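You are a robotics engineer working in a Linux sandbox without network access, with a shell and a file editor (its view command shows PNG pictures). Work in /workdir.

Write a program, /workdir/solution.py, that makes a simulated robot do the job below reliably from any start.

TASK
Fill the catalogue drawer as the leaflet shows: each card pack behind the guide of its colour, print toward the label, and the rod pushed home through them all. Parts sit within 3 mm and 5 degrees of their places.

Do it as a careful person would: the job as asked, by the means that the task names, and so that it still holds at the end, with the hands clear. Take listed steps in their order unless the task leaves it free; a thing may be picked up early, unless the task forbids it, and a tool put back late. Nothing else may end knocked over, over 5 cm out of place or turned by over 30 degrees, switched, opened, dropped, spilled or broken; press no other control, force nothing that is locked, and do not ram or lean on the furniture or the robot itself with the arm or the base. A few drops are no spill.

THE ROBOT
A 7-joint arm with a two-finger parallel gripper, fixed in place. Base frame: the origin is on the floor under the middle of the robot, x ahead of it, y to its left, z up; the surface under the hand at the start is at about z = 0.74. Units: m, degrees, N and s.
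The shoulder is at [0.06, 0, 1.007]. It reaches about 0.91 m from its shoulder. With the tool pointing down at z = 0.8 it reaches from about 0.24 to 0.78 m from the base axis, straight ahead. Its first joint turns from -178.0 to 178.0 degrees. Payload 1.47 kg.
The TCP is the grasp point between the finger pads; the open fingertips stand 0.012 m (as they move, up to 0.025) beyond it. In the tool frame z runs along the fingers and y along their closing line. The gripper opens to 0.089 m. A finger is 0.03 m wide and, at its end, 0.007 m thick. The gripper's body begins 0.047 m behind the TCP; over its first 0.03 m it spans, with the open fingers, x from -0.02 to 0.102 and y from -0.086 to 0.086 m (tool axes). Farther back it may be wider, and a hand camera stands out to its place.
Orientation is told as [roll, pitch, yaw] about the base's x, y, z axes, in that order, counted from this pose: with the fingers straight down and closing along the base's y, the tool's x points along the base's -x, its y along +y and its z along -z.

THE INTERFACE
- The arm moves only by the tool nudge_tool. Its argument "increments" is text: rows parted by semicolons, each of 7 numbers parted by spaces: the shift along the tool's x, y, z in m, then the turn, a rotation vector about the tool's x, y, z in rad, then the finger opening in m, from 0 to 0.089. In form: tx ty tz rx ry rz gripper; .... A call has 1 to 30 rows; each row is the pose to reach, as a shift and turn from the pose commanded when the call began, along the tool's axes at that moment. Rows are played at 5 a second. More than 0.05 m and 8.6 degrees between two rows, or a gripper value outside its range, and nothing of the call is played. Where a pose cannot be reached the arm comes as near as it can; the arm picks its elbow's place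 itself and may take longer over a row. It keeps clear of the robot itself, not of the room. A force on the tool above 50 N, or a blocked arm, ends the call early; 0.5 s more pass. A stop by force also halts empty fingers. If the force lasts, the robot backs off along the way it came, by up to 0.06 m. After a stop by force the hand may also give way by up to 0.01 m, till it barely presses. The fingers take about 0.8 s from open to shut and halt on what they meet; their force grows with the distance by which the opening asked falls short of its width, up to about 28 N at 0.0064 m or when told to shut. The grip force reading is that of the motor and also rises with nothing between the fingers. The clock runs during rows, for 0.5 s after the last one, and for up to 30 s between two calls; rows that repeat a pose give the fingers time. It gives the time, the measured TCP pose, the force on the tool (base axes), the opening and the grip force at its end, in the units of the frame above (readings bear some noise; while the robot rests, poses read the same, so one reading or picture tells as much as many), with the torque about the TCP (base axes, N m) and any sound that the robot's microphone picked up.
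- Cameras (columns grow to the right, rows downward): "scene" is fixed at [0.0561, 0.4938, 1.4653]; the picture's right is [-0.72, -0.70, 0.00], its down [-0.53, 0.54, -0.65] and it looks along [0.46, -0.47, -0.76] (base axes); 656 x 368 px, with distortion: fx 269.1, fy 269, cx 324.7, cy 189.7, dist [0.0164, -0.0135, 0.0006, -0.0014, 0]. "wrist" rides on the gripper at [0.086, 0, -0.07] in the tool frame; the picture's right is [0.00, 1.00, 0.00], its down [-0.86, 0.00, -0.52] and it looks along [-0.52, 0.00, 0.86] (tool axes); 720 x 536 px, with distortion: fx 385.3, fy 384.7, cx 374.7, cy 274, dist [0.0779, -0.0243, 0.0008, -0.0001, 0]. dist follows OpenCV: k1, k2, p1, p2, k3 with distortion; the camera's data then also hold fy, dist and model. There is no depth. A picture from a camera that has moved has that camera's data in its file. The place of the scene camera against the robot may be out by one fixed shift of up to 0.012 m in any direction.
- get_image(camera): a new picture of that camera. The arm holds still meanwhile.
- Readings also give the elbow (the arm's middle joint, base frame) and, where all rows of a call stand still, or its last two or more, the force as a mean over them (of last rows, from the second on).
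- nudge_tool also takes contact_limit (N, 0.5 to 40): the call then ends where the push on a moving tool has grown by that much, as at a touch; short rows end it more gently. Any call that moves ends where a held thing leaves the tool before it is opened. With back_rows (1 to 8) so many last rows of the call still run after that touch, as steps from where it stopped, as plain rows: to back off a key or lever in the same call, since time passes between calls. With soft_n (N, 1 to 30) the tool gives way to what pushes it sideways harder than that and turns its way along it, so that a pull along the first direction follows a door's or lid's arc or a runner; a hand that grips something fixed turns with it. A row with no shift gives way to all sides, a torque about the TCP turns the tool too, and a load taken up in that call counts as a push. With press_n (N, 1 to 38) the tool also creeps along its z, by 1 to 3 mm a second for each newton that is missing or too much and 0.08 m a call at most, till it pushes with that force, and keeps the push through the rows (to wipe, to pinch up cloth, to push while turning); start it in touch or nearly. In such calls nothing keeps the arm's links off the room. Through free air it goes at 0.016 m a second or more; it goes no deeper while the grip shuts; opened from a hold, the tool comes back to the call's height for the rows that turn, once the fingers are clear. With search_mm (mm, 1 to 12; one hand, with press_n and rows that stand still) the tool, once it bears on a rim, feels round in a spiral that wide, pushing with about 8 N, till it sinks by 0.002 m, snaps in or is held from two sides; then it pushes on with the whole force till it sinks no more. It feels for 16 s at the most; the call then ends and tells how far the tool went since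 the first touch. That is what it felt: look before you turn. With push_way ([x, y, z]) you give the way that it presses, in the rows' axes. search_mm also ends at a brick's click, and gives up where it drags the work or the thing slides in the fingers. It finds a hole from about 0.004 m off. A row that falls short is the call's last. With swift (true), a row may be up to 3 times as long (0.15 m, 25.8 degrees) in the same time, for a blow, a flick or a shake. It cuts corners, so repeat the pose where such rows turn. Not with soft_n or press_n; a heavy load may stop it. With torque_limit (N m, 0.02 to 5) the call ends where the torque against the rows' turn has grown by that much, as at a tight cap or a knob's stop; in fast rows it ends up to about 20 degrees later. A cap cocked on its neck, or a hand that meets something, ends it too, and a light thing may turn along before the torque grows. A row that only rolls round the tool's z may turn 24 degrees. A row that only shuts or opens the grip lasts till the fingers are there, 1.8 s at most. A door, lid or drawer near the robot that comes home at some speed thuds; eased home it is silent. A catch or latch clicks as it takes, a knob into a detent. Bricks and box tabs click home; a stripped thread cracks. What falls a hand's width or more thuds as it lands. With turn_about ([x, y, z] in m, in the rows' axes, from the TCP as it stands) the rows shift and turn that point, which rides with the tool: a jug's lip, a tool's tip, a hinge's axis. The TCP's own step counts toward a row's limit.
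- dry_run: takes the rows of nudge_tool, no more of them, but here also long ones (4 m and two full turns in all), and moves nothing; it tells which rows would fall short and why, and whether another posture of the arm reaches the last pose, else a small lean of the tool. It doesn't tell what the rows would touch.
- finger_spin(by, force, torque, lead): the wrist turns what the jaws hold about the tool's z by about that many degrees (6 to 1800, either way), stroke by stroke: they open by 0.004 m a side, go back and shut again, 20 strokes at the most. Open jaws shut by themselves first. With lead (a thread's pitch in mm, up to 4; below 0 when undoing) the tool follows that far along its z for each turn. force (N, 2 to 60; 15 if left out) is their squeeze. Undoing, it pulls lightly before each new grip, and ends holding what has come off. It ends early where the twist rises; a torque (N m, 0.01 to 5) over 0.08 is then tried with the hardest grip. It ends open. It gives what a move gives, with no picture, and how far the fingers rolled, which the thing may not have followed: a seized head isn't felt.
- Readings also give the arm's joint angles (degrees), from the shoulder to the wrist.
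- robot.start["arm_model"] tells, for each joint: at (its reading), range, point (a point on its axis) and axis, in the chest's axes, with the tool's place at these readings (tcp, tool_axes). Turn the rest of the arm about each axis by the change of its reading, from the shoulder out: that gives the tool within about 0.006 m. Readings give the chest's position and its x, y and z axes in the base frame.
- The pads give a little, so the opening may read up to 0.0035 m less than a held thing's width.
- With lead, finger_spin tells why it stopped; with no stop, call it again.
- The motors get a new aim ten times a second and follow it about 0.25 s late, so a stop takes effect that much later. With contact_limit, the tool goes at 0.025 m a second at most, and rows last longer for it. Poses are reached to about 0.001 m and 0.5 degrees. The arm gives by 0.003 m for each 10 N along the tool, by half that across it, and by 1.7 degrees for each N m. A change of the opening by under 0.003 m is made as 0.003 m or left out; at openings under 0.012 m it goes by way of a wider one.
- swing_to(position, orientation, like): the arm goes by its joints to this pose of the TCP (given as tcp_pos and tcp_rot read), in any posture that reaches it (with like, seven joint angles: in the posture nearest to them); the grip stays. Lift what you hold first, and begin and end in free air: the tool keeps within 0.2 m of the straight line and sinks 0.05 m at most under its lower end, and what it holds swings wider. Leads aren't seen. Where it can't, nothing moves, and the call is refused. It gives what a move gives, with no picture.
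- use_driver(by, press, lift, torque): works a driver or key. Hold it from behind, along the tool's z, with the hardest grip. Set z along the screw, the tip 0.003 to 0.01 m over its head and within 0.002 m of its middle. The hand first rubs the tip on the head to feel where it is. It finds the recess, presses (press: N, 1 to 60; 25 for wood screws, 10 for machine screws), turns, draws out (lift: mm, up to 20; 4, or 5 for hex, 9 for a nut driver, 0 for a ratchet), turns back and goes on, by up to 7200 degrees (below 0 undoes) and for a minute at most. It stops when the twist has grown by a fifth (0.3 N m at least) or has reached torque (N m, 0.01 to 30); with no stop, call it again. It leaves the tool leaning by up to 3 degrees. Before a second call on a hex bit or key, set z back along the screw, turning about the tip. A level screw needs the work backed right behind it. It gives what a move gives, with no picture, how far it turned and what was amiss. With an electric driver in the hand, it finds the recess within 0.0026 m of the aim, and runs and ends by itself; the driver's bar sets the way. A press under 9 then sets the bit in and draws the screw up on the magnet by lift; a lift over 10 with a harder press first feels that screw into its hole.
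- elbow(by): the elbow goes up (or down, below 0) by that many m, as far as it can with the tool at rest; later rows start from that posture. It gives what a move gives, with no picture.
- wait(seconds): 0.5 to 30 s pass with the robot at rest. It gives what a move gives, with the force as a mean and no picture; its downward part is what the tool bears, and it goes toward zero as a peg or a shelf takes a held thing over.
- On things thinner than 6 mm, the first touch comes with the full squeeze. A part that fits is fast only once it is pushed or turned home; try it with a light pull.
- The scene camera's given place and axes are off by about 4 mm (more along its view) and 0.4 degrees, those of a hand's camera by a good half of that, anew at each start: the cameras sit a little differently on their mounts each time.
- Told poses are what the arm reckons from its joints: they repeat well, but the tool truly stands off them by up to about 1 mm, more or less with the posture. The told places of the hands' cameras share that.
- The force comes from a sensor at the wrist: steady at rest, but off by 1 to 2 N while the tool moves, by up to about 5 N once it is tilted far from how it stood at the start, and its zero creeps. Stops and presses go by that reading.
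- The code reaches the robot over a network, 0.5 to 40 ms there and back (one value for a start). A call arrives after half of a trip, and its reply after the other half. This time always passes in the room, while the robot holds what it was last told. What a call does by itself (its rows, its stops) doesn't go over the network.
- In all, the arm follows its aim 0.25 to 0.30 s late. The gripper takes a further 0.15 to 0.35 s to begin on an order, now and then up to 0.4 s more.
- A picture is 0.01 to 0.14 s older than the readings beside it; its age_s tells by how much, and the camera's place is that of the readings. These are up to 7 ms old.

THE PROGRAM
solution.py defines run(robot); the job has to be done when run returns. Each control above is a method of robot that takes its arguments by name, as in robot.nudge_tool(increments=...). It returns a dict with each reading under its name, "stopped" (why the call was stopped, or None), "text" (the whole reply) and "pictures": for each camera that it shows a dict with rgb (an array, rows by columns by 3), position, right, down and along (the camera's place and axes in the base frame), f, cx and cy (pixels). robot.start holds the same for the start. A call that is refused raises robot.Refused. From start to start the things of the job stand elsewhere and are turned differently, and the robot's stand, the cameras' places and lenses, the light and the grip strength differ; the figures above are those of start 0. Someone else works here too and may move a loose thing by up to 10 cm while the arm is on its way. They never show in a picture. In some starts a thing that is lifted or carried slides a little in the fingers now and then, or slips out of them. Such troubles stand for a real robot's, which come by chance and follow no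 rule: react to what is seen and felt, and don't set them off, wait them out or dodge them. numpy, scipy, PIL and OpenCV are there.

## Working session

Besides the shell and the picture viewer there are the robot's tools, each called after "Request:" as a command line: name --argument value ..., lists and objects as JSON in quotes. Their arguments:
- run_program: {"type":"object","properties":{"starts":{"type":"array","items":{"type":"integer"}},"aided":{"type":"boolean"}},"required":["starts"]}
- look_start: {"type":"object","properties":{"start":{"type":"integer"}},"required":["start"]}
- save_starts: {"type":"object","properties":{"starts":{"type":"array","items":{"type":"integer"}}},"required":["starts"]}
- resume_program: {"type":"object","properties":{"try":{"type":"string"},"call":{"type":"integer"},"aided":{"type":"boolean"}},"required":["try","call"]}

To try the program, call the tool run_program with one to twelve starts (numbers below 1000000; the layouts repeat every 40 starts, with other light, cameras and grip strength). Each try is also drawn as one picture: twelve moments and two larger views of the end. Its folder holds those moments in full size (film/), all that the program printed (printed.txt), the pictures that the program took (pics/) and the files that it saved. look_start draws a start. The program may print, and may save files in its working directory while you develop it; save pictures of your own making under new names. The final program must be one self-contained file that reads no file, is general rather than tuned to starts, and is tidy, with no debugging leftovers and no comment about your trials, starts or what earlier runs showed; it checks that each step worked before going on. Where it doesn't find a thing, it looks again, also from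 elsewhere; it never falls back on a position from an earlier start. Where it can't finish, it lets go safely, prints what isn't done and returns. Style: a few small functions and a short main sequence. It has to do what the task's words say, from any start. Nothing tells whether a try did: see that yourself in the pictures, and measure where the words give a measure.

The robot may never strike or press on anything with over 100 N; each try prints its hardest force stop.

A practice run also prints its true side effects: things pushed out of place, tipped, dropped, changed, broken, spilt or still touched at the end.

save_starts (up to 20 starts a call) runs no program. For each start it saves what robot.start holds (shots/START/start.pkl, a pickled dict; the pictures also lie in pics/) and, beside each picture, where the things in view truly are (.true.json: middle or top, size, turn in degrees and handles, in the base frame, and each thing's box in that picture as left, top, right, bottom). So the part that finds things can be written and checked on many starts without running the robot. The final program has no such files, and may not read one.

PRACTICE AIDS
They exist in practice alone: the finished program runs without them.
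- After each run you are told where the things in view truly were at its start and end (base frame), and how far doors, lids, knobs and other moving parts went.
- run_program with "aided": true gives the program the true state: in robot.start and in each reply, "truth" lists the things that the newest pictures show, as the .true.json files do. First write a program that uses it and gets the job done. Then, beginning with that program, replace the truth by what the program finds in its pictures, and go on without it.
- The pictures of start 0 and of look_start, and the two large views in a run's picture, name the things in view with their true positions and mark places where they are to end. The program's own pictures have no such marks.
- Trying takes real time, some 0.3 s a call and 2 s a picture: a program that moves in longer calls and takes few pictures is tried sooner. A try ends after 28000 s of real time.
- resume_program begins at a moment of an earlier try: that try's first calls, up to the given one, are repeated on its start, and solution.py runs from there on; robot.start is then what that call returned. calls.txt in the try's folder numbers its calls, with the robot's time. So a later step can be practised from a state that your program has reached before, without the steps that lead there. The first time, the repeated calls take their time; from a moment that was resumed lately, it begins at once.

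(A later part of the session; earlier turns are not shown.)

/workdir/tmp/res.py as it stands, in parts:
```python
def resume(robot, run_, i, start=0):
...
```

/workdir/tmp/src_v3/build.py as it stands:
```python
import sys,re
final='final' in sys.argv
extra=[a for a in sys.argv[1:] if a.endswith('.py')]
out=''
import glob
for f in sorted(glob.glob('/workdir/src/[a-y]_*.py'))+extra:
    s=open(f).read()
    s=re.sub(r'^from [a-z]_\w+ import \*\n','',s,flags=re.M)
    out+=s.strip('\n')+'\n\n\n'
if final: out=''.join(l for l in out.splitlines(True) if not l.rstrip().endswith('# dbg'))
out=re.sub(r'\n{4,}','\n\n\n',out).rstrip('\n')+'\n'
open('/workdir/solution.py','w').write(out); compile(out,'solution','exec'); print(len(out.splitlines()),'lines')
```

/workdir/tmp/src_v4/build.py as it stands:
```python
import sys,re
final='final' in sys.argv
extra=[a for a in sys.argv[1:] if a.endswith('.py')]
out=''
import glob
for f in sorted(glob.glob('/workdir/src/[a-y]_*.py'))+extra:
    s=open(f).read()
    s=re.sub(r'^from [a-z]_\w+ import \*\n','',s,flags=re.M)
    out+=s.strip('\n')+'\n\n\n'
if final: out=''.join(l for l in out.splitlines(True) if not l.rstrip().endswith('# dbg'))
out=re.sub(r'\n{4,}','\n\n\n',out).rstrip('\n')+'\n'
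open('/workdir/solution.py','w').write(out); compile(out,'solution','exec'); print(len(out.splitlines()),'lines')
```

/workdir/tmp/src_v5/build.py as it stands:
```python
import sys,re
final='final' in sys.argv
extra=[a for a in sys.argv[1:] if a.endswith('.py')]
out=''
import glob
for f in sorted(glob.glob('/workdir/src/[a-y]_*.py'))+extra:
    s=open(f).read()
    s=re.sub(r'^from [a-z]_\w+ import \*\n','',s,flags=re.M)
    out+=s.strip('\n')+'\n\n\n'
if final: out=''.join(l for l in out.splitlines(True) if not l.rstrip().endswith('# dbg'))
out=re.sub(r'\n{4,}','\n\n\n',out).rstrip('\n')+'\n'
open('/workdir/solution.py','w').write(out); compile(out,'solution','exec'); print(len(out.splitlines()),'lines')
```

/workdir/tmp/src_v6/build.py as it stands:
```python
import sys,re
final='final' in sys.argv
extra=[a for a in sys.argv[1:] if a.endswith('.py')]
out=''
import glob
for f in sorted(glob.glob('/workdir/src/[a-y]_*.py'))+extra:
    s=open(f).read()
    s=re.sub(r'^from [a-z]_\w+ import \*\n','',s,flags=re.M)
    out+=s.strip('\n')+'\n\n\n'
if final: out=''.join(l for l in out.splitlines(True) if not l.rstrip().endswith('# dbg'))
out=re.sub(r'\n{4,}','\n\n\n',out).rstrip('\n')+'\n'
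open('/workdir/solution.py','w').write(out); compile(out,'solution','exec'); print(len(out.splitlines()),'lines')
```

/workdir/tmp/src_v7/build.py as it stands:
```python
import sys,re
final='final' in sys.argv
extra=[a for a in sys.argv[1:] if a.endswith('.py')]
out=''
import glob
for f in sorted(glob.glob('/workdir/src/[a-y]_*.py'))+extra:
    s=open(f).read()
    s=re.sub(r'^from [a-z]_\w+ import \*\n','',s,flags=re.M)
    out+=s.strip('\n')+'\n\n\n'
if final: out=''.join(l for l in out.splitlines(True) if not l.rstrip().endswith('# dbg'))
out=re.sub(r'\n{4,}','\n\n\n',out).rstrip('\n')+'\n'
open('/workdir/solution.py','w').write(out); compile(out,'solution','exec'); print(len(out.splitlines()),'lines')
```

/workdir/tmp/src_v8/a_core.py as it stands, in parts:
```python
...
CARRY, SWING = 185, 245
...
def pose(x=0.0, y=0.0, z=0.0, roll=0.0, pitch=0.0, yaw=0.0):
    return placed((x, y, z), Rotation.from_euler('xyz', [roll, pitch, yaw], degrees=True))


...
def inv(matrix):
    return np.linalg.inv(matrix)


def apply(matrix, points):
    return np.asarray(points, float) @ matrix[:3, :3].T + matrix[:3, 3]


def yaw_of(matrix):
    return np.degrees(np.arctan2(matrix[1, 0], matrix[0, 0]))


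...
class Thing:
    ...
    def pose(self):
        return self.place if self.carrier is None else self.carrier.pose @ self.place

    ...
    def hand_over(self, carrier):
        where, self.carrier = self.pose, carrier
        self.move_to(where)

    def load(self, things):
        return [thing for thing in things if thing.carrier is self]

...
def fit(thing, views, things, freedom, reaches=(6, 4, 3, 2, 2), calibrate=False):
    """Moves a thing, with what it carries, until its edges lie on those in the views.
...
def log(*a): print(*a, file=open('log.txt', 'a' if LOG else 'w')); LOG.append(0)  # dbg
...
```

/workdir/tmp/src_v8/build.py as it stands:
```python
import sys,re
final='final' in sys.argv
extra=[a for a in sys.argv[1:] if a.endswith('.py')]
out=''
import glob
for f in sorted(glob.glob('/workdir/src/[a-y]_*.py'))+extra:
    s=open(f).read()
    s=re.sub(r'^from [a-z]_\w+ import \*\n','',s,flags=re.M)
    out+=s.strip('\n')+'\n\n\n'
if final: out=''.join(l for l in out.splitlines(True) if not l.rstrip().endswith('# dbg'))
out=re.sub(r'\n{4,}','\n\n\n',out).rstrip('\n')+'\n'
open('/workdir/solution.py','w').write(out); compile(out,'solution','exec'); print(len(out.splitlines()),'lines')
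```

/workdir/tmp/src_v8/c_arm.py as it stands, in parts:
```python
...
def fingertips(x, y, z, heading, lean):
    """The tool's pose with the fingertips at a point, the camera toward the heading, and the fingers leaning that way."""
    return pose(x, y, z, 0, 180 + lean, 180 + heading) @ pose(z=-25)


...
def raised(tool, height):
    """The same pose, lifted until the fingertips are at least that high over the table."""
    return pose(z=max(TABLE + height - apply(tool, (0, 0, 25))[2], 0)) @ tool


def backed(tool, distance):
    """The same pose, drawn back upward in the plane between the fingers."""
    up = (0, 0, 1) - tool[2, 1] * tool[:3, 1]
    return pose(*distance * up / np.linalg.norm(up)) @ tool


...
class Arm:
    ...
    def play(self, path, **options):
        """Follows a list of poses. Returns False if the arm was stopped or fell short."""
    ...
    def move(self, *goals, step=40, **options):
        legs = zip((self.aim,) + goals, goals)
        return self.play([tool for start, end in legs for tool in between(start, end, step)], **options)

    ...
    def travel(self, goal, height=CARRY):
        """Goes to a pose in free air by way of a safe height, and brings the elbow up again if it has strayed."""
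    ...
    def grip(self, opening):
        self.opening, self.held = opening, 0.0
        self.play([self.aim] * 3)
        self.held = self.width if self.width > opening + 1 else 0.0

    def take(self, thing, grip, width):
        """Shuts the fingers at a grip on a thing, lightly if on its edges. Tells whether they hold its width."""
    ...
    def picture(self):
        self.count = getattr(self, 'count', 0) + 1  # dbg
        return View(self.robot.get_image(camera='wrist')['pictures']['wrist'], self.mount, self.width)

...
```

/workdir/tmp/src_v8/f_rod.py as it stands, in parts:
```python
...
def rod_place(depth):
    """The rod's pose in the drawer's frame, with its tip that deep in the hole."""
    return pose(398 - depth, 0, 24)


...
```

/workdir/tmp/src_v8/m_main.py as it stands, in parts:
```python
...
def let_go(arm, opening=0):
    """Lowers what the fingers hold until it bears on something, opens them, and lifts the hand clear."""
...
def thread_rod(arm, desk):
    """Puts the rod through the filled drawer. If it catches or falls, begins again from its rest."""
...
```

```bash
cd /workdir/tmp; grep -n "^def " src_v1/e_parts.py src_v2/e_parts.py src_v3/e_parts.py | cut -c1-90; cat x10.py; python - <<'E'
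import glob,re,numpy as np
np.set_printoptions(precision=1,suppress=True,linewidth=200)
R=[];C=[]
for d in sorted(glob.glob('/workdir/runs/03[3-9]_*')+glob.glob('/workdir/runs/04*')):
    try: L=open(d+'/log.txt').readlines()
    except: continue
    for i,l in enumerate(L):
        if l.startswith('   hand 0') or l.startswith('   hand 1'):
            v=[float(x) for x in re.findall(r'-?\d+\.?\d*',l)]
            if v[0]>0.7 and (abs(v[4])>1.5 or abs(v[3])>2.5): R.append((round(v[2]-np.radians(v[4])*60),round(v[3]),round(v[4])))
        if l.startswith('CAUGHT') and 'guide' in l:
            n=next((m for m in L[i:] if m.startswith('LOCATED')),None); s=next((m for m in L[i:] if m.startswith('SET DOWN')),None)
            if n and s:
                v=[float(x) for x in re.findall(r'-?\d+\.?\d*',n)]; C.append((round(float(l.split()[-1])),round([float(x) for x in re.findall(r'-?\d+\.?\d*',s)][2]),round(v[5]),round(v[6])))
print(R); print(len(C),sorted(C))
E
```

```text
src_v1/e_parts.py:6:def place_of(name):
src_v1/e_parts.py:14:def thickness_of(part):
src_v1/e_parts.py:18:def slide(arm, desk, stand, shift):
src_v1/e_parts.py:40:def plan_grip(arm, desk, part):
src_v1/e_parts.py:66:def pick(arm, desk, part):
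src_v1/e_parts.py:98:def hold_at(desk, part, x=0.0, y=0.0, z=0.0, tilt=0.0):
src_v1/e_parts.py:104:def offset(desk, part):
src_v1/e_parts.py:109:def square_up(arm, desk, part):
src_v1/e_parts.py:119:def see_hold(desk, part, view):
src_v1/e_parts.py:133:def feel_hold(arm, desk, part):
src_v1/e_parts.py:145:def lower(arm, desk, part, lift, aside):
src_v1/e_parts.py:175:def put(arm, desk, part, lift):
src_v1/e_parts.py:201:def is_seated(arm, desk, part):
src_v1/e_parts.py:218:def press_down(arm, desk, part):
src_v1/e_parts.py:237:def fill_in(arm, desk, part):
src_v2/e_parts.py:6:def place_of(name):
src_v2/e_parts.py:14:def thickness_of(part):
src_v2/e_parts.py:18:def plan_grip(arm, desk, part):
src_v2/e_parts.py:42:def pick(arm, desk, part):
src_v2/e_parts.py:71:def hold_at(desk, part, x=0.0, y=0.0, z=0.0, tilt=0.0):
src_v2/e_parts.py:77:def offset(desk, part):
src_v2/e_parts.py:82:def see_hold(desk, part, view):
src_v2/e_parts.py:95:def square_up(arm, desk, part):
src_v2/e_parts.py:105:def feel_hold(arm, desk, part):
src_v2/e_parts.py:117:def lower(arm, desk, part, lift, aside):
src_v2/e_parts.py:144:def put(arm, desk, part, lift):
src_v2/e_parts.py:170:def is_seated(arm, desk, part):
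src_v2/e_parts.py:186:def press_down(arm, desk, part):
src_v2/e_parts.py:205:def fill_in(arm, desk, part):
src_v3/e_parts.py:6:def place_of(name):
src_v3/e_parts.py:14:def height_for(part):
src_v3/e_parts.py:19:def can_take(arm, desk, part, grip, width):
src_v3/e_parts.py:26:def ranked(options, effort, part):
src_v3/e_parts.py:32:def plan_grip(arm, desk, part):
src_v3/e_parts.py:54:def see_in_stand(arm, desk, part, grip):
src_v3/e_parts.py:69:def fetch(arm, part, grip, width):
src_v3/e_parts.py:84:def set_down(arm, desk, part, place):
src_v3/e_parts.py:95:def hold_at(desk, part, x=0.0, y=0.0, z=0.0, tilt=0.0):
src_v3/e_parts.py:101:def offset(desk, part):
src_v3/e_parts.py:106:def see_hold(desk, part, view):
src_v3/e_parts.py:120:def square_up(arm, desk, guide):
src_v3/e_parts.py:136:def feel_hold(arm, desk, guide):
src_v3/e_parts.py:147:def lower(arm, desk, part, lift):
src_v3/e_parts.py:174:def put(arm, desk, part, lift):
src_v3/e_parts.py:201:def is_seated(arm, desk, part):
src_v3/e_parts.py:217:def press_down(arm, desk, part):
real_run = run
def run(robot):
    rng = np.random.default_rng(int(robot.start['tcp_pos'][0] * 1e4))
    real = globals()['fetch']
    done = set()
    def forced(arm, part, grip, width):
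        if part.name in done or 'pack' in part.name:
            return real(arm, part, grip, width)
        done.add(part.name)
        tip = apply(grip, (0, 0, 25)); depth = 75 - tip[2]; k = rng.random()
        y, z, roll = k * rng.uniform(-14, 14), k * rng.uniform(0, depth - 4), k * rng.uniform(-18, 18)
        wrong = pose(*tip) @ pose(0, y, z, roll) @ pose(*-tip) @ grip
        log('FORCED', part.name, round(y, 1), round(z, 1), round(roll, 1))
        if not arm.reaches(part.pose @ wrong, raised(part.pose @ wrong, CARRY)):
            wrong = pose(0, 0, z) @ grip
        held = real(arm, part, wrong, width)
        if held:
            arm.move(raised(arm.aim, 150), step=20)
            part.place = part.place @ wrong @ inv(grip)
        return held
    globals()['fetch'] = forced
    real_run(robot)Traceback (most recent call last):
  File "<stdin>", line 14, in <module>
ValueError: could not convert string to float: 'True'
```

```bash
cd /workdir/tmp; cat > placed2.py <<'E'
import glob,re,sys,numpy as np
np.set_printoptions(precision=2,suppress=True,linewidth=200)
num=lambda l:[float(x) for x in re.findall(r'-?\d+\.?\d*',l)]
R=[];N=[]
for d in sorted(sum((glob.glob(f'/workdir/runs/{b}_*') for b in sys.argv[1:]),[])):
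    for l in open(d+'/log.txt'):
        if ' grip [' in l: name=l.split(' grip')[0]; g=num(l)
        if l.startswith('   hand'): h=num(l)
        if l.startswith('   down'): dn=num(l)
        if 'placed' in l and 'pack' in name and num(l)[0]>0.5: R.append([g[2],g[4],g[5]]+h[1:7]+dn[:9]+num(l)); N.append(name)
R=np.array(R);N=np.array(N); x=R[:,19]
for n in np.unique(N): print(n,(N==n).sum(),x[N==n].mean().round(2),x[N==n].std().round(2),'lift',R[N==n,11].mean().round(1))
k=N!='white pack'
print(np.histogram(x[k],np.arange(-3.25,3.3,.5))[0])
for i,n in enumerate('gz lean side hx hy hz hr hp hyaw dx dy dz dr dp dyaw fx fy fz q x y z r p yaw'.split()):
    print(n,R[k,i].mean().round(2),R[k,i].std().round(2),np.corrcoef(R[k,i],x[k])[0,1].round(2),np.corrcoef(abs(R[k,i]-np.median(R[k,i])),abs(x[k]))[0,1].round(2),end=' | ')
for s in (90,-90):
  for lean in np.unique(R[:,1]):
    m=k&(R[:,1]==lean)&(R[:,2]==s)
    if m.sum()>4: print('\n',s,lean,m.sum(),x[m].mean().round(2),x[m].std().round(2),R[m,11].mean().round(),end='')
E
python placed2.py 035 037 039 040 042 044 045 046 2>/dev/null
```

```text
blue pack 59 -0.33 0.82 lift 30.6
green pack 57 0.06 0.68 lift 29.7
orange pack 61 0.17 0.68 lift 29.5
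purple pack 64 0.09 0.9 lift 31.1
red pack 54 -0.27 0.8 lift 31.9
white pack 67 0.03 0.49 lift 32.1
yellow pack 58 0.04 0.6 lift 29.3
[  1   0   5  15  39  63 112  72  31   9   6   0   0]
gz 48.82 2.42 -0.05 0.0 | lean -2.66 6.17 0.06 0.02 | side 88.98 13.51 -0.04 0.09 | hx 0.09 0.44 -0.07 0.02 | hy 0.19 0.92 -0.11 -0.02 | hz -0.07 0.85 -0.03 -0.05 | hr 0.15 0.88 -0.04 -0.05 | hp 0.0 0.0 nan nan | hyaw 0.0 0.11 0.0 0.08 | dx -0.02 0.53 0.28 0.05 | dy -0.04 0.59 0.03 0.01 | dz 30.31 1.79 -0.04 0.17 | dr 0.0 0.18 0.09 0.05 | dp 0.02 0.15 -0.22 0.09 | dyaw -0.0 0.17 0.05 -0.01 | fx 0.04 0.65 -0.01 -0.01 | fy -0.02 0.41 0.08 -0.04 | fz -1.47 0.58 -0.02 0.03 | q 0.95 0.06 0.05 0.15 | x -0.03 0.78 1.0 1.0 | y -0.11 0.53 -0.21 0.07 | z 0.06 0.53 -0.01 0.02 | r -0.01 0.12 0.05 0.36 | p 0.01 0.13 0.59 0.54 | yaw -0.07 0.34 -0.03 -0.06 | 
 90 -30.0 5 0.22 0.39 34.0
 90 -20.0 7 -0.51 1.28 34.0
 90 -15.0 10 0.15 0.63 31.0
 90 -10.0 55 -0.14 0.81 31.0
 90 0.0 272 -0.01 0.75 30.0
```

```bash
cd /workdir/tmp; sed -n 120,200p src_v3/e_parts.py; python - <<'E'
import glob,re,numpy as np
num=lambda l:[float(x) for x in re.findall(r'-?\d+\.?\d*',l)]
R=[];C=[]
for d in sorted(glob.glob('/workdir/runs/03[3-9]_*')+glob.glob('/workdir/runs/04*')):
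    try: L=open(d+'/log.txt').readlines()
    except: continue
    for i,l in enumerate(L):
        if l.startswith('   hand 0') or l.startswith('   hand 1'):
            v=num(l)
            if v[0]>0.7 and (abs(v[4])>1.5 or abs(v[3])>2.5): R.append((round(v[2]-np.radians(v[4])*60),round(v[3]),round(v[4])))
        if l.startswith('CAUGHT') and 'guide' in l and num(l):
            n=next((m for m in L[i:] if m.startswith('LOCATED')),None); s=next((m for m in L[i:] if m.startswith('SET DOWN')),None)
            if n and s:
                v=num(n); C.append((round(num(l)[0]),round(num(s)[2]),round(v[5]),round(v[6])))
print(str(R).replace(' ','')); print(len(C),str(sorted(C)).replace(' ',''))
E
```

```text
def square_up(arm, desk, guide):
    """Presses the held guide's foot on the drawer's front, and lets it settle there between the loosened fingers."""
    x = 117 - place_of(guide.name)[0, 3]
    arm.travel(hold_at(desk, guide, x, z=150), SWING)
    arm.move(hold_at(desk, guide, x, z=94), step=2, contact_limit=20)
    hangs = offset(desk, guide)[2, 3] - 80
    log('   squared', offset(desk, guide)[:3, 3] - (x, 0, 80), arm.state['force'])  # dbg
    if apply(inv(guide.place), (0, 0, 25))[2] + hangs < 64:
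        arm.grip(6)
        arm.move(hold_at(desk, guide, x, z=94), step=3)
        arm.grip(0)
        if not arm.held:
            raise Dropped('a guide slipped out of the fingers')
    arm.move(hold_at(desk, guide, x, z=150), step=10)


def feel_hold(arm, desk, guide):
    """Finds how far the held guide has slid along its length, by touching the drawer's side with its corner."""
    arm.move(hold_at(desk, guide, -12, -18, 80, 8), step=12)
    if arm.move(hold_at(desk, guide, -12, -18, 55, 8), step=3, contact_limit=3) and \
            not arm.move(hold_at(desk, guide, -12, 12, 55, 8), step=0.8, contact_limit=1.5):
        corner = apply(offset(desk, guide), (0, 67, 0))[1]
        log('   felt', round(63.5 - corner, 1), arm.state['force'])  # dbg
        guide.place = guide.place @ pose(y=63.3 - corner)
    arm.move(hold_at(desk, guide, -12, -10, 80, 8), step=8)


def lower(arm, desk, part, lift):
    """Lowers the held part into its place, a guide with one corner first. Returns False if it catches."""
    def at(*where):
        return hold_at(desk, part, *where)

    def where():  # dbg
        return offset(desk, part)[:3, 3], angles_of(offset(desk, part)), arm.state['force']  # dbg

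    bottom, aside = 14.5 + lift, (0, 0, 0.8, -0.8)[part.misses % 4]
    if 'guide' in part.name:
        arm.move(at(aside, -1.8, 73, 5), step=10)
        touched = arm.move(at(aside, -1.8, 63, 5), at(0, -1.8, 58, 5), step=2, contact_limit=5) and \
            not arm.move(at(0, 4, 58, 5), step=0.8, contact_limit=1.5)
        y = apply(offset(desk, part), (0, 67, 0))[1] - 67
        log('   corner', touched, *where())  # dbg
        if touched and -2.5 < y < 3 and arm.move(at(0, y + 1, 55, 4), at(0, y + 0.6, 49), step=2, contact_limit=8):
            arm.move(at(0, y + 0.3, bottom), step=5, contact_limit=8)
    elif 'pack' in part.name:
        arm.move(at(aside, 0, 112), step=10)
        arm.move(at(aside, 0, 102), at(1.2, 0, 96), at(1.2, 0, 85), at(0, 0, bottom), step=4, contact_limit=5)
    else:
        arm.move(at(2, 0, 74), step=10)
        arm.move(at(2, 0, 45), at(0, 0, bottom), step=4, contact_limit=6)
    log('   down', *where())  # dbg
    return offset(desk, part)[2, 3] < max(lift + 3, 25)


def put(arm, desk, part, lift):
    """Puts the held part into its place. A thick one that has slid or catches is stood on the drawer's front."""
    is_guide = 'guide' in part.name
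    for _ in range(8):
        arm.travel(raised(hold_at(desk, part), CARRY))
        view = arm.picture()
        snap(part.name, arm, desk)  # dbg
        if not stands_still(arm, desk, desk.drawer, view):
            continue
        sure = see_hold(desk, part, view) or 'pack' not in part.name
        if is_guide and part.misses:
            feel_hold(arm, desk, part)
        if sure and lower(arm, desk, part, lift):
            arm.grip(part.size[0] + 6)
            part.carrier, part.place = desk.drawer, place_of(part.name)
            arm.move(raised(arm.aim, 125), step=15)
            return True
        log('CAUGHT', part.name, sure)  # dbg
        part.misses += 1
        if not is_guide:
            set_down(arm, desk, part, ON_FRONT)
            return False
        arm.move(pose(z=35) @ arm.aim, step=8)
        square_up(arm, desk, part)
    raise Failed(f'the {part.name} does not go in')


[(1,-2,10),(1,2,2),(8,4,-2),(-1,-3,-1),(1,-4,-4),(1,-1,3),(-3,2,6),(0,-3,-3),(0,-4,0),(-1,-2,5),(0,-4,0),(0,-1,-3),(0,-2,3),(-1,-1,-13),(1,-4,7),(1,2,2),(6,-1,2),(-7,2,-16),(0,3,2),(-4,0,2),(6,2,-2),(5,4,0),(1,4,-1),(1,-1,3),(0,-2,-3),(-1,4,-5),(0,-2,4),(0,-4,-2),(0,-3,0),(0,-2,3),(2,3,-2),(1,-3,-3),(0,-3,0),(-8,-5,-6),(0,-2,3),(0,-4,0),(0,-4,-3),(0,-2,3),(1,-2,-2),(1,-2,3),(0,-4,-1),(1,-4,-4),(-7,0,4),(0,-3,0),(1,-3,-3),(-3,-1,-14),(-10,2,-2),(0,-1,3),(1,-1,3),(1,-1,-2),(-4,1,6),(0,-1,-2),(0,-2,3)]
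70 [(25,3,27,12),(26,23,28,12),(30,29,-27,13),(31,19,29,16),(35,17,31,27),(35,21,-28,23),(36,28,27,14),(39,23,28,13),(39,23,30,23),(40,24,28,14),(41,17,27,12),(41,23,28,13),(42,22,29,21),(42,23,27,14),(43,21,28,16),(45,13,29,16),(45,15,29,16),(46,28,28,14),(47,23,30,14),(47,25,28,21),(48,9,-119,0),(48,87,-2,12),(49,7,-30,14),(49,16,27,14),(49,16,29,16),(49,23,28,13),(49,23,179,90),(49,24,28,14),(49,26,28,13),(50,3,-28,12),(50,16,29,13),(50,16,31,13),(50,21,30,14),(51,17,26,12),(51,17,26,13),(51,22,29,22),(51,23,28,16),(51,23,29,20),(52,23,28,14),(52,29,31,14),(53,24,27,13),(55,15,29,16),(57,20,-30,15),(57,23,30,12),(58,7,31,14),(58,13,32,15),(58,22,29,16),(60,16,28,13),(62,26,31,16),(63,21,31,16),(64,23,29,15),(65,22,32,16),(66,15,32,14),(67,22,31,14),(67,26,50,53),(70,29,32,15),(70,30,43,52),(71,23,32,24),(71,25,-32,15),(71,25,33,15),(71,26,31,15),(73,33,43,44),(75,24,31,16),(75,34,33,15),(75,34,33,18),(75,34,88,90),(75,44,179,90),(76,35,34,16),(78,63,36,24),(78,71,33,22)]
```

```bash
cd /workdir/tmp; cat res.py x13.py; grep -H "rod in\|rod plan\|pushed" ../runs/046_*/log.txt | sed 's/.*start//; s/log.txt//' | paste - - - | sed 's/  */ /g; s/\t[0-9]*\/:/ /g'; sed -n '395,426p' ../runs/046_start257/calls.txt | cut -c1-100; grep "rod seen" ../runs/046_start257/log.txt
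```

```text
def resume(robot, run_, i, start=0):
    import pickle
    if 'arm_model' not in robot.start:
        robot.start['arm_model'] = pickle.load(open(f'/workdir/shots/{start}/start.pkl', 'rb'))['arm_model']
    arm = Arm(robot)
    tag, count, mount, tool, aim, width, L = pickle.load(open(f'/workdir/runs/{run_}/snaps.pkl', 'rb'))[i]
    desk = Desk(); desk.things.append(desk.leaflet)
    for t, (n, b, p, c, f) in zip(desk.things, L): t.name, t.boxes, t.faint, t.carrier, t.place = n, b, f, None, p
    for t, (n, b, p, c, f) in zip(desk.things, L):
        if c is not None: t.carrier = desk.things[c] if isinstance(c, int) else Thing('hand', [], tool); t.move_to(p)
    import os
    col = pickle.load(open(f'/workdir/runs/{run_}/colours.pkl', 'rb')) if os.path.exists(f'/workdir/runs/{run_}/colours.pkl') else {k: np.array(v) * 0.009 for k, v in PACKS.items()}
    for t in desk.things: t.colour = col.get(t.name)
    arm.mount[:] = mount; arm.count = 0
    print('resumed', tag, np.abs(tool - arm.pose)[:3, 3])
    if width < 60: arm.opening = 0
    return arm, desk
def run(robot):
    arm, desk = resume(robot, '040_start209', -1, 9)
    try:
        thread_rod(arm, desk); print('home')
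    except Failed as f:
        print(f)
    let_go(arm)
252/:rod plan (0, 0, 0)  rod in [-23.9 -0.5 24. ] [0.2, 0.1, -0.7] [-0.02, 0.04, 0.0]  pushed 272.0 [1.0, -1.0, 0.5]
253/:rod plan (0, 0, 15)  rod in [-24.2 1.1 24.2] [0.0, -0.3, 0.2] [0.04, 0.0, 0.03]  pushed 273.0 [0.6, -1.9, 0.3]
254/:rod plan (0, 0, 30)  rod in [-24.4 0.3 24.6] [0.7, -1.0, -0.9] [0.15, 0.07, 0.05]  pushed 272.5 [0.1, -2.3, -1.0]
256/:rod plan (0, 0, 30)  rod in [-22.7 -0.7 23.6] [0.0, -0.2, -0.9] [0.05, 0.0, 0.04]  pushed 273.1 [0.9, -2.8, -0.3]
257/:rod plan (0, 0, 15)  rod in [-23.2 -0.6 25.7] [0.6, -2.3, 1.9] [-0.13, 0.01, -0.04]  pushed 272.1 [0.7, -1.0, -0.4]
259/:rod plan (20, 0, 0)  rod in [-3.8 -0.6 24.5] [-0.4, 0.4, -1.4] [-0.09, -0.07, 0.01]  pushed 272.8 [-0.6, -0.8, -0.6]
260/:rod plan (0, 0, 15)  rod in [-23.9 1.1 24. ] [-0.4, -1.4, 0.2] [0.07, -0.1, 0.04]  pushed 272.2 [-0.4, -1.1, 0.0]
261/:rod plan (0, 0, 15)  rod in [-24.7 -0.6 24.7] [-0.5, -1.9, -1.2] [0.14, 0.1, 0.13]  pushed 271.6 [0.4, -2.1, -0.8]
262/:rod plan (0, 0, 0)  rod in [-24. -0.3 24. ] [0.0, -0.4, -0.3] [0.02, 0.0, -0.03]  pushed 270.4 [0.0, -1.3, -0.2]
263/:rod plan (0, 0, 0)  rod in [-24.4 0.3 24. ] [-0.8, -0.3, 0.6] [0.05, -0.13, 0.0]  pushed 271.6 [-0.6, -1.2, 1.1]
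395 611.8 s get_image
396 613.9 s nudge_tool
397 615.0 s nudge_tool
398 615.0 s get_image
399 618.5 s nudge_tool
400 619.4 s nudge_tool
401 619.4 s get_image
402 622.5 s nudge_tool
403 623.3 s nudge_tool
404 625.5 s nudge_tool
405 627.8 s nudge_tool
406 629.5 s nudge_tool
407 630.9 s nudge_tool
408 633.8 s nudge_tool
409 634.6 s nudge_tool
410 636.5 s nudge_tool
411 639.7 s nudge_tool
412 643.2 s nudge_tool
413 649.8 s nudge_tool
414 651.0 s nudge_tool
415 653.4 s nudge_tool
416 655.1 s nudge_tool
417 657.1 s nudge_tool
418 659.0 s nudge_tool
419 665.6 s nudge_tool
420 666.7 s nudge_tool
421 669.5 s nudge_tool
422 670.6 s nudge_tool
423 672.4 s nudge_tool
424 673.9 s nudge_tool
425 676.1 s nudge_tool
426 676.1 s get_image
rod seen 0.89 [-1.   0.2 32. ] t 619.4
```

```bash
cd /workdir/tmp; cat > x21.py <<'E'
def packs_now(robot):
    T = robot.get_image(camera='scene')['truth']; T = T['things'] if isinstance(T, dict) else T
    return np.array([t['centre'] for t in T if t['name'] in ('card pack', 'follower block')]) * 1000
def insert_rod(arm, desk, lean, turn):
    rod = desk.rod; P0 = packs_now(arm.robot); desk.P0 = P0
    def at(depth, z=0.0):
        return desk.drawer.pose @ pose(z=z) @ rod_place(depth) @ pose(roll=turn) @ inv(rod.place)
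    def tell(tag):
        d = (packs_now(arm.robot) - P0) @ desk.drawer.pose[:3, :3]
        f = np.array(arm.robot.wait(seconds=0.5)['force']) @ desk.drawer.pose[:3, :3]
        print(tag, 'tip', apply(inv(desk.drawer.pose) @ rod.pose, (-272, 0, 0)), 'hand', apply(inv(desk.drawer.pose) @ rod.pose, (-70, 0, 0))[1:], 'F', f, 'T', 100 * np.array(arm.state['ft_torque']) @ desk.drawer.pose[:3, :3], 'dx', d[:, 0].round().astype(int), 'dz', d[:, 2].round().astype(int))
    arm.travel(at(-25, 110), 130)
    arm.move(at(-25, 30), step=12); arm.move(at(-25), at(-8), step=4, contact_limit=4); tell(-8)
    arm.move(at(20), step=2, contact_limit=4); tell(20)
    for depth in (60, 100, 125, 150 - lean):
        arm.move(at(depth, BIAS * depth / 150), step=4, contact_limit=6); tell(depth)
    tip = apply(inv(desk.drawer.pose) @ rod.pose, (-272, 0, 0))
    arm.grip(16)
    rod.hand_over(desk.drawer)
    arm.move(raised(arm.aim, 70), step=10); tell('free')
    return 126 - tip[0]
def run(robot):
    arm, desk = resume(robot, RUN, -2, int(RUN[9:]) % 40)
    thread_rod(arm, desk); let_go(arm)
    print(((packs_now(robot) - desk.P0) @ desk.drawer.pose[:3, :3])[:, 0])
E
echo "RUN, BIAS = '046_start257', 0" > cfg2.py; cd ../src; python build.py ../tmp/res.py ../tmp/cfg2.py ../tmp/x21.py
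```

```text
1730 lines
```

Request:
resume_program --try "046_start257" --call 395 --aided true

```text
start 257: the program ran to its end; ended at 753 s after 83 calls; force stops 0; side effects: none; picture: runs/047_start257/film.png
truly, at the start (base frame, m): catalogue drawer middle [0.626, -0.089, 0.787], turned -89.0 degrees; guide card middle [0.433, -0.376, 0.793], turned -93.0 degrees; card pack middle [0.689, 0.266, 0.783], turned -102.0 degrees; guide card middle [0.428, -0.484, 0.793], turned -93.0 degrees; card pack middle [0.458, 0.329, 0.783], turned -94.0 degrees; guide card middle [0.438, -0.268, 0.793], turned -93.0 degrees; card pack middle [0.446, 0.162, 0.783], turned -94.0 degrees; guide card middle [0.431, -0.412, 0.793], turned -93.0 degrees; card pack middle [0.677, 0.211, 0.783], turned -102.0 degrees; guide card middle [0.436, -0.304, 0.793], turned -93.0 degrees; card pack middle [0.45, 0.217, 0.783], turned -94.0 degrees; guide card middle [0.43, -0.448, 0.793], turned -93.0 degrees; card pack middle [0.7, 0.321, 0.783], turned -102.0 degrees; guide card middle [0.434, -0.34, 0.793], turned -93.0 degrees; card pack middle [0.454, 0.273, 0.783], turned -94.0 degrees; follower block middle [0.665, 0.156, 0.785], turned -102.0 degrees
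truly, at the end (base frame, m): catalogue drawer middle [0.627, -0.089, 0.787], turned -90.0 degrees; guide card middle [0.628, -0.191, 0.801], turned -90.0 degrees; card pack middle [0.628, -0.174, 0.791], turned -90.0 degrees; guide card middle [0.627, -0.158, 0.801], turned -90.0 degrees; card pack middle [0.626, -0.142, 0.791], turned -90.0 degrees; guide card middle [0.627, -0.126, 0.801], turned -90.0 degrees; card pack middle [0.627, -0.111, 0.791], turned -91.0 degrees; guide card middle [0.627, -0.094, 0.801], turned -90.0 degrees; card pack middle [0.628, -0.076, 0.791], turned -90.0 degrees; guide card middle [0.628, -0.062, 0.801], turned -90.0 degrees; card pack middle [0.626, -0.047, 0.791], turned -90.0 degrees; guide card middle [0.628, -0.03, 0.801], turned -90.0 degrees; card pack middle [0.627, -0.012, 0.791], turned -90.0 degrees; guide card middle [0.628, 0.001, 0.801], turned -90.0 degrees; card pack middle [0.627, 0.017, 0.791], turned -91.0 degrees; follower block middle [0.628, 0.037, 0.793], turned -90.0 degrees
resumed front [202.9 113.1 113.1]
-8 tip [133.2   0.3  22.8] hand [ 0.1 23.5] F [ 0.1  0.4 -1.3] T [-8. -0.  0.] dx [0 0 0 0 0 0 0 0] dz [0 0 0 0 0 0 0 0]
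20 tip [106.2   0.   23.2] hand [-0.1 23.5] F [-0.7  0.1 -1. ] T [-4.  1. -2.] dx [0 0 0 0 0 0 0 0] dz [0 0 0 0 0 0 0 0]
60 tip [65.8  0.5 23.6] hand [ 0.3 24.3] F [-0.2  0.5 -1.3] T [ -6. -10.  -2.] dx [0 0 0 0 0 0 0 0] dz [0 0 0 0 0 0 0 0]
100 tip [25.4  0.  23.6] hand [-0.1 24.3] F [-0.2  0.5 -1.5] T [-2. -3. -8.] dx [0 0 0 0 0 0 0 0] dz [0 0 0 0 0 0 0 0]
125 tip [ 0.7  0.3 23. ] hand [ 0.1 23.7] F [-0.2  0.6 -1.7] T [-9. -4. -1.] dx [0 0 0 0 0 0 0 0] dz [0 0 0 0 0 0 0 0]
150 tip [-24.1   0.4  23.4] hand [-0.1 24.1] F [-0.4  1.  -1.3] T [-10.  -4.  -4.] dx [0 0 0 0 0 0 0 0] dz [0 0 0 0 0 0 0 0]
free tip [-24.    0.4  23.5] hand [-0.1 24.2] F [-0.1  0.5 -0.8] T [-5. -9. -2.] dx [0 0 0 0 0 0 0 0] dz [0 0 0 0 0 0 0 0]
[0. 0. 0. 0. 0. 0. 0. 0.]
```

```bash
cd /workdir/tmp; cat > x21.py <<'E'
def packs_now(robot):
    T = robot.get_image(camera='scene')['truth']; T = T['things'] if isinstance(T, dict) else T
    return np.array([t['centre'] for t in T if t['name'] in ('card pack', 'catalogue drawer')]) * 1000
def insert_rod(arm, desk, lean, turn):
    rod = desk.rod
    def at(depth, z=0.0, y=0.0, pitch=0.0):
        return desk.drawer.pose @ pose(117, y, z + 24, pitch=pitch) @ pose(-117, 0, -24) @ rod_place(depth) @ pose(roll=turn) @ inv(rod.place)
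    def force(): return np.array(arm.robot.wait(seconds=0.5)['force']) @ desk.drawer.pose[:3, :3]
    arm.travel(at(-25, 110), 130)
    arm.move(at(-25, 30), step=12); arm.move(at(-25), at(-8), step=4, contact_limit=4); F0 = force()
    arm.move(at(20), step=2, contact_limit=4)
    P0 = packs_now(arm.robot)
    for z, y, pitch in TRIALS:
        ok = arm.move(at(22, z, y, pitch), at(150, z, y, pitch), step=4, contact_limit=6)
        P1 = packs_now(arm.robot); f = force() - F0
        arm.move(at(150), at(20), step=6); P2 = packs_now(arm.robot)
        print(z, y, pitch, ok, 'F', f, *[((b - a) @ desk.drawer.pose[:3, 0]).round().astype(int)[:6] for a, b in ((P0, P1), (P1, P2))]); P0 = P2
    raise SystemExit
def run(robot):
    arm, desk = resume(robot, RUN, -2, int(RUN[9:]) % 40)
    try: thread_rod(arm, desk)
    except SystemExit: pass
E
echo "RUN, TRIALS = '046_start257', [(1,0,0),(0,1,0),(0,-1,0),(0,0,-.5),(2,0,0),(0,0,-1),(0,2,0),(0,-2,0),(0,0,.5),(-1,0,0),(0,0,1),(-2,0,0)]" > cfg2.py; cd ../src; python build.py ../tmp/res.py ../tmp/cfg2.py ../tmp/x21.py
```

```text
1727 lines
```

Request:
resume_program --try "046_start257" --call 395 --aided true

```text
start 257: the program ran to its end; ended at 807 s after 85 calls; force stops 0; side effects: cc rod is still touched; picture: runs/048_start257/film.png
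truly, at the start (base frame, m): catalogue drawer middle [0.626, -0.089, 0.787], turned -89.0 degrees; guide card middle [0.433, -0.376, 0.793], turned -93.0 degrees; card pack middle [0.689, 0.266, 0.783], turned -102.0 degrees; guide card middle [0.428, -0.484, 0.793], turned -93.0 degrees; card pack middle [0.458, 0.329, 0.783], turned -94.0 degrees; guide card middle [0.438, -0.268, 0.793], turned -93.0 degrees; card pack middle [0.446, 0.162, 0.783], turned -94.0 degrees; guide card middle [0.431, -0.412, 0.793], turned -93.0 degrees; card pack middle [0.677, 0.211, 0.783], turned -102.0 degrees; guide card middle [0.436, -0.304, 0.793], turned -93.0 degrees; card pack middle [0.45, 0.217, 0.783], turned -94.0 degrees; guide card middle [0.43, -0.448, 0.793], turned -93.0 degrees; card pack middle [0.7, 0.321, 0.783], turned -102.0 degrees; guide card middle [0.434, -0.34, 0.793], turned -93.0 degrees; card pack middle [0.454, 0.273, 0.783], turned -94.0 degrees; follower block middle [0.665, 0.156, 0.785], turned -102.0 degrees
truly, at the end (base frame, m): catalogue drawer middle [0.627, -0.085, 0.787], turned -90.0 degrees; guide card middle [0.627, -0.187, 0.801], turned -90.0 degrees; card pack middle [0.627, -0.167, 0.791], turned -90.0 degrees; guide card middle [0.627, -0.154, 0.801], turned -90.0 degrees; card pack middle [0.627, -0.141, 0.791], turned -90.0 degrees; guide card middle [0.626, -0.123, 0.801], turned -90.0 degrees; card pack middle [0.626, -0.11, 0.791], turned -90.0 degrees; guide card middle [0.627, -0.09, 0.801], turned -90.0 degrees; card pack middle [0.626, -0.071, 0.791], turned -90.0 degrees; guide card middle [0.627, -0.058, 0.801], turned -90.0 degrees; card pack middle [0.626, -0.043, 0.791], turned -90.0 degrees; guide card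 middle [0.627, -0.027, 0.801], turned -90.0 degrees; card pack middle [0.627, -0.008, 0.791], turned -90.0 degrees; guide card middle [0.628, 0.005, 0.801], turned -90.0 degrees; card pack middle [0.627, 0.021, 0.791], turned -91.0 degrees; follower block middle [0.628, 0.042, 0.793], turned -90.0 degrees
resumed front [202.9 113.1 113.1]
1 0 0 True F [ 1.9 -1.1  3. ] [ 0  0  0 -4 -1  0] [0 0 0 7 7 0]
0 1 0 False F [-2.1 -4.1  3.5] [ 0  0  0 -5 -2  0] [0 0 2 5 2 0]
0 -1 0 False F [-1.6 -0.7  4. ] [ 0  0 -4 -5 -3  0] [0 0 2 5 3 0]
0 0 -0.5 True F [ 2.8 -0.2  5. ] [ 0  0  0 -6 -6  0] [0 0 3 6 6 0]
2 0 0 True F [-0.1 -0.5  3.3] [ 0  0  0 -1 -7  0] [0 0 0 1 7 0]
0 0 -1 True F [1.2 0.  3.5] [ 0  0  0 -3 -6  0] [0 0 1 3 6 0]
0 2 0 True F [ 3.6 -1.9  3.9] [ 0  0 -7 -6 -6  0] [0 0 1 6 6 0]
0 -2 0 True F [2.4 2.8 3. ] [ 0  0  0 -6 -4  0] [0 0 0 6 4 0]
0 0 0.5 False F [ 0.1 -0.2  4.5] [ 0  0 -1 -6 -3  0] [0 0 7 6 3 0]
-1 0 0 False F [ 1.1 -0.5  4.2] [ 0  0 -5 -5 -1  0] [ -4  -4   1   1 -10  -4]
0 0 1 False F [-2.4 -1.1  2.8] [ 0 -3 -5 -5  0  0] [ 0  0 -1  5  1  0]
-2 0 0 False F [-2.9 -1.6  3.3] [ 0  0  1 -7  0  0] [ 0  0  4  7 -1  0]
```

```bash
cd /workdir/tmp; python - <<'E'
s=open('x21.py').read()
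i=s.index('    for z, y, pitch in TRIALS'); j=s.index('    raise SystemExit')
s=s[:i]+'''    for z, step, depths in TRIALS:
        print('trial', z, step)
        for depth in depths:
            ok = arm.move(at(depth, z * depth / 150), step=step, contact_limit=6)
            P1 = packs_now(arm.robot); st = arm.robot.wait(seconds=0.5); arm.state = st; Rm = desk.drawer.pose[:3, :3]; w = inv(desk.drawer.pose) @ rod.pose
            print(depth, int(ok), apply(w, (-272, 0, 0))[1:], apply(w, (-70, 0, 0))[1:], 'F', np.array(st['force']) @ Rm - F0, 'T', (100 * np.array(st['ft_torque']) @ Rm).astype(int), ((P1 - P0) @ Rm[:, 0]).round().astype(int)[1:6]); P0 = P1
        arm.move(at(20), step=6); P0 = packs_now(arm.robot)
'''+s[j:]
open('x22.py','w').write(s)
E
echo "RUN, TRIALS = '046_start257', [(0,4,(50,75,100,125,150)),(0,4,(100,125,150)),(0,4,(135,150)),(0,2,(135,150)),(3,4,(100,135,150)),(5,4,(100,135,150))]" > cfg2.py; cd ../src; python build.py ../tmp/res.py ../tmp/cfg2.py ../tmp/x22.py
```

```text
1729 lines
```

Request:
resume_program --try "046_start257" --call 395 --aided true

```text
start 257: the program ran to its end; ended at 751 s after 86 calls; force stops 0; side effects: cc rod is still touched; picture: runs/049_start257/film.png
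truly, at the start (base frame, m): catalogue drawer middle [0.626, -0.089, 0.787], turned -89.0 degrees; guide card middle [0.433, -0.376, 0.793], turned -93.0 degrees; card pack middle [0.689, 0.266, 0.783], turned -102.0 degrees; guide card middle [0.428, -0.484, 0.793], turned -93.0 degrees; card pack middle [0.458, 0.329, 0.783], turned -94.0 degrees; guide card middle [0.438, -0.268, 0.793], turned -93.0 degrees; card pack middle [0.446, 0.162, 0.783], turned -94.0 degrees; guide card middle [0.431, -0.412, 0.793], turned -93.0 degrees; card pack middle [0.677, 0.211, 0.783], turned -102.0 degrees; guide card middle [0.436, -0.304, 0.793], turned -93.0 degrees; card pack middle [0.45, 0.217, 0.783], turned -94.0 degrees; guide card middle [0.43, -0.448, 0.793], turned -93.0 degrees; card pack middle [0.7, 0.321, 0.783], turned -102.0 degrees; guide card middle [0.434, -0.34, 0.793], turned -93.0 degrees; card pack middle [0.454, 0.273, 0.783], turned -94.0 degrees; follower block middle [0.665, 0.156, 0.785], turned -102.0 degrees
truly, at the end (base frame, m): catalogue drawer middle [0.627, -0.089, 0.787], turned -90.0 degrees; guide card middle [0.628, -0.191, 0.801], turned -90.0 degrees; card pack middle [0.628, -0.174, 0.791], turned -90.0 degrees; guide card middle [0.627, -0.158, 0.801], turned -90.0 degrees; card pack middle [0.627, -0.142, 0.791], turned -90.0 degrees; guide card middle [0.627, -0.127, 0.801], turned -90.0 degrees; card pack middle [0.627, -0.111, 0.791], turned -91.0 degrees; guide card middle [0.627, -0.095, 0.801], turned -90.0 degrees; card pack middle [0.627, -0.079, 0.791], turned -90.0 degrees; guide card middle [0.628, -0.062, 0.801], turned -90.0 degrees; card pack middle [0.626, -0.047, 0.791], turned -90.0 degrees; guide card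 middle [0.627, -0.031, 0.801], turned -90.0 degrees; card pack middle [0.627, -0.012, 0.791], turned -90.0 degrees; guide card middle [0.628, 0.001, 0.801], turned -90.0 degrees; card pack middle [0.627, 0.017, 0.791], turned -91.0 degrees; follower block middle [0.628, 0.037, 0.793], turned -90.0 degrees
resumed front [202.9 113.1 113.1]
trial 0 4
50 1 [ 1.1 23.7] [ 0.3 23.7] F [ 0.5 -0.3  0.1] T [-3  2  2] [0 0 0 0 0]
75 1 [ 1.2 23.5] [ 0.5 23.5] F [ 0.4 -0.3  0.5] T [-3  3  2] [0 0 0 0 0]
100 1 [ 1.2 23.3] [ 0.4 23.3] F [-0.1 -0.1  0.4] T [-3 -1  0] [0 0 0 0 0]
125 1 [ 1.2 23.4] [ 0.4 23.4] F [0.3 0.1 0.4] T [-5  4  0] [0 0 0 0 0]
150 1 [ 1.5 23.3] [ 0.7 24.1] F [ 0.2 -0.2  1. ] T [ -5 -19   0] [ 0  0  0 -1  0]
trial 0 4
100 1 [ 1.5 22.9] [ 0.7 23.3] F [0.4 0.  0.3] T [-5  0  0] [0 0 0 0 0]
125 1 [ 1.2 23.1] [ 0.4 23.1] F [0.5 0.2 0.5] T [-10   2   0] [0 0 0 0 0]
150 1 [ 1.7 23.1] [ 0.9 23.9] F [ 1.4 -0.9  1.4] T [-7 -6  7] [ 0  0  0 -2  0]
trial 0 4
135 1 [ 1.3 22.8] [ 0.6 23.6] F [ 0.3 -0.2  0.9] T [ -3 -11   0] [0 0 0 0 0]
150 1 [ 1.4 23. ] [ 0.6 24.1] F [ 0.1 -0.1  1.1] T [ -5 -17   0] [ 0  0  0 -2  0]
trial 0 2
135 1 [ 1.7 22.7] [ 1.  23.5] F [ 0.7 -0.4  1.2] T [-9 -8  1] [ 0  0  0 -1  0]
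150 1 [ 1.7 23.2] [ 0.9 24. ] F [ 0.8 -0.9  1.1] T [-7 -3  5] [ 0  0  0 -6  0]
trial 3 4
100 1 [ 1.3 24.8] [ 0.5 25.6] F [-0.1 -0.  -0.6] T [ -6 -12   0] [0 0 0 0 0]
135 1 [ 1.  25.7] [ 0.3 26.1] F [ 0.1  0.1 -0.3] T [-6 -7 -1] [0 0 0 0 0]
150 1 [ 1.4 25.7] [ 0.6 26.1] F [ 0.2 -0.8  0.1] T [-5 -5  2] [0 0 0 0 0]
trial 5 4
100 1 [ 1.1 25.7] [ 0.3 26.8] F [-0.6 -0.1 -0.8] T [-11 -18   1] [0 0 0 0 0]
135 1 [ 1.  26.2] [ 0.5 27.3] F [ 0.4 -1.6 -2.3] T [ -3 -21   8] [0 0 0 0 0]
150 1 [ 0.7 26.5] [ 0.3 27.6] F [ 0.9 -1.5 -2.2] T [ -7 -19   6] [0 0 0 0 0]
```

```bash
cd /workdir/tmp; python - <<'E'
import pickle
S=pickle.load(open('/workdir/runs/046_start257/snaps.pkl','rb'))
C=[l.split() for l in open('/workdir/runs/046_start257/calls.txt') if 'get_image' in l]
for i,s in enumerate(S[:20]): print(i,s[0],s[1],round(s[5]),C[s[1]-1][0],end=' | ')
E
cat > x23.py <<'E'
def run(robot):
    arm, desk = resume(robot, RUN, SNAP, int(RUN[9:]) % 40)
    part = desk.part('purple pack'); part.carrier = arm; arm.held = arm.width
    home = desk.drawer.pose @ pose(25, 0, 14); res = {s: [] for s in STYLES}; rng = np.random.default_rng(1)
    for n in range(COUNT):
        for k, (h, steps) in enumerate(STYLES):
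            at = lambda z, x=0: pose(z=z) @ home @ pose(x, roll=r) @ inv(part.place)
            r = rng.normal(0, 0.7)
            arm.move(at(h + 25, 0.5), step=20); arm.move(at(h + 0.5), step=4, contact_limit=5)
            before = inv(home) @ part.pose
            for s in steps: arm.opening = 24 + s; arm.held = 0; arm.play([arm.aim] * 3)
            w = arm.width
            part.carrier, part.place = None, home
            arm.move(raised(arm.aim, 125), step=15); arm.opening = 89
            arm.move(pose(*45 * desk.drawer.pose[:3, 0]) @ raised(arm.aim, CARRY))
            view = arm.picture()
            q = fit(part, [view], desk.things, (8, 8, 0, 0, 0, 4))
            after = inv(home) @ part.pose
            res[h, steps].append((after[0, 3] - before[0, 3], after[0, 3], after[1, 3], yaw_of(after), w))
            nh = STYLES[(k + 1) % len(STYLES)][0]
            grip = fingertips(0, 0, 75 - (nh - 3 if nh else 27), 90, 0); arm.opening = 34
            arm.move(backed(part.pose @ grip, 40)); arm.move(part.pose @ grip, step=8); arm.take(part, grip, 24)
    for s, v in res.items():
        v = np.array(v); print(s, 'mean', *v.mean(0).round(2), 'sd', *v.std(0).round(2), np.sort(v[:, 0]))
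E

```

```text
0 survey 15 89 52 | 1 follower 16 89 55 | 2 follower 17 14 65 | 3 follower 18 89 74 | 4 white guide 19 89 77 | 5 white guide 20 2 87 | 6 white guide 21 89 98 | 7 white pack 22 89 102 | 8 white pack 23 24 112 | 9 white pack 24 88 120 | 10 purple guide 25 88 123 | 11 purple guide 26 2 133 | 12 purple guide 27 89 144 | 13 purple pack 28 89 147 | 14 purple pack 29 24 157 | 15 purple pack 30 89 165 | 16 orange guide 31 89 168 | 17 orange guide 32 2 178 | 18 orange guide 33 88 189 | 19 orange pack 34 88 192 | 
```

```bash
cd /workdir/tmp; echo "RUN, SNAP, COUNT, STYLES = '046_start257', 14, 24, [(0,(6,)),(30,(6,)),(30,(2,)),(30,(-1,2)),(30,(0.5,4)),(22,(6,)),(14,(6,))]" > cfg2.py; cd ../src; python build.py ../tmp/res.py ../tmp/cfg2.py ../tmp/x23.py
```

```text
1729 lines
```

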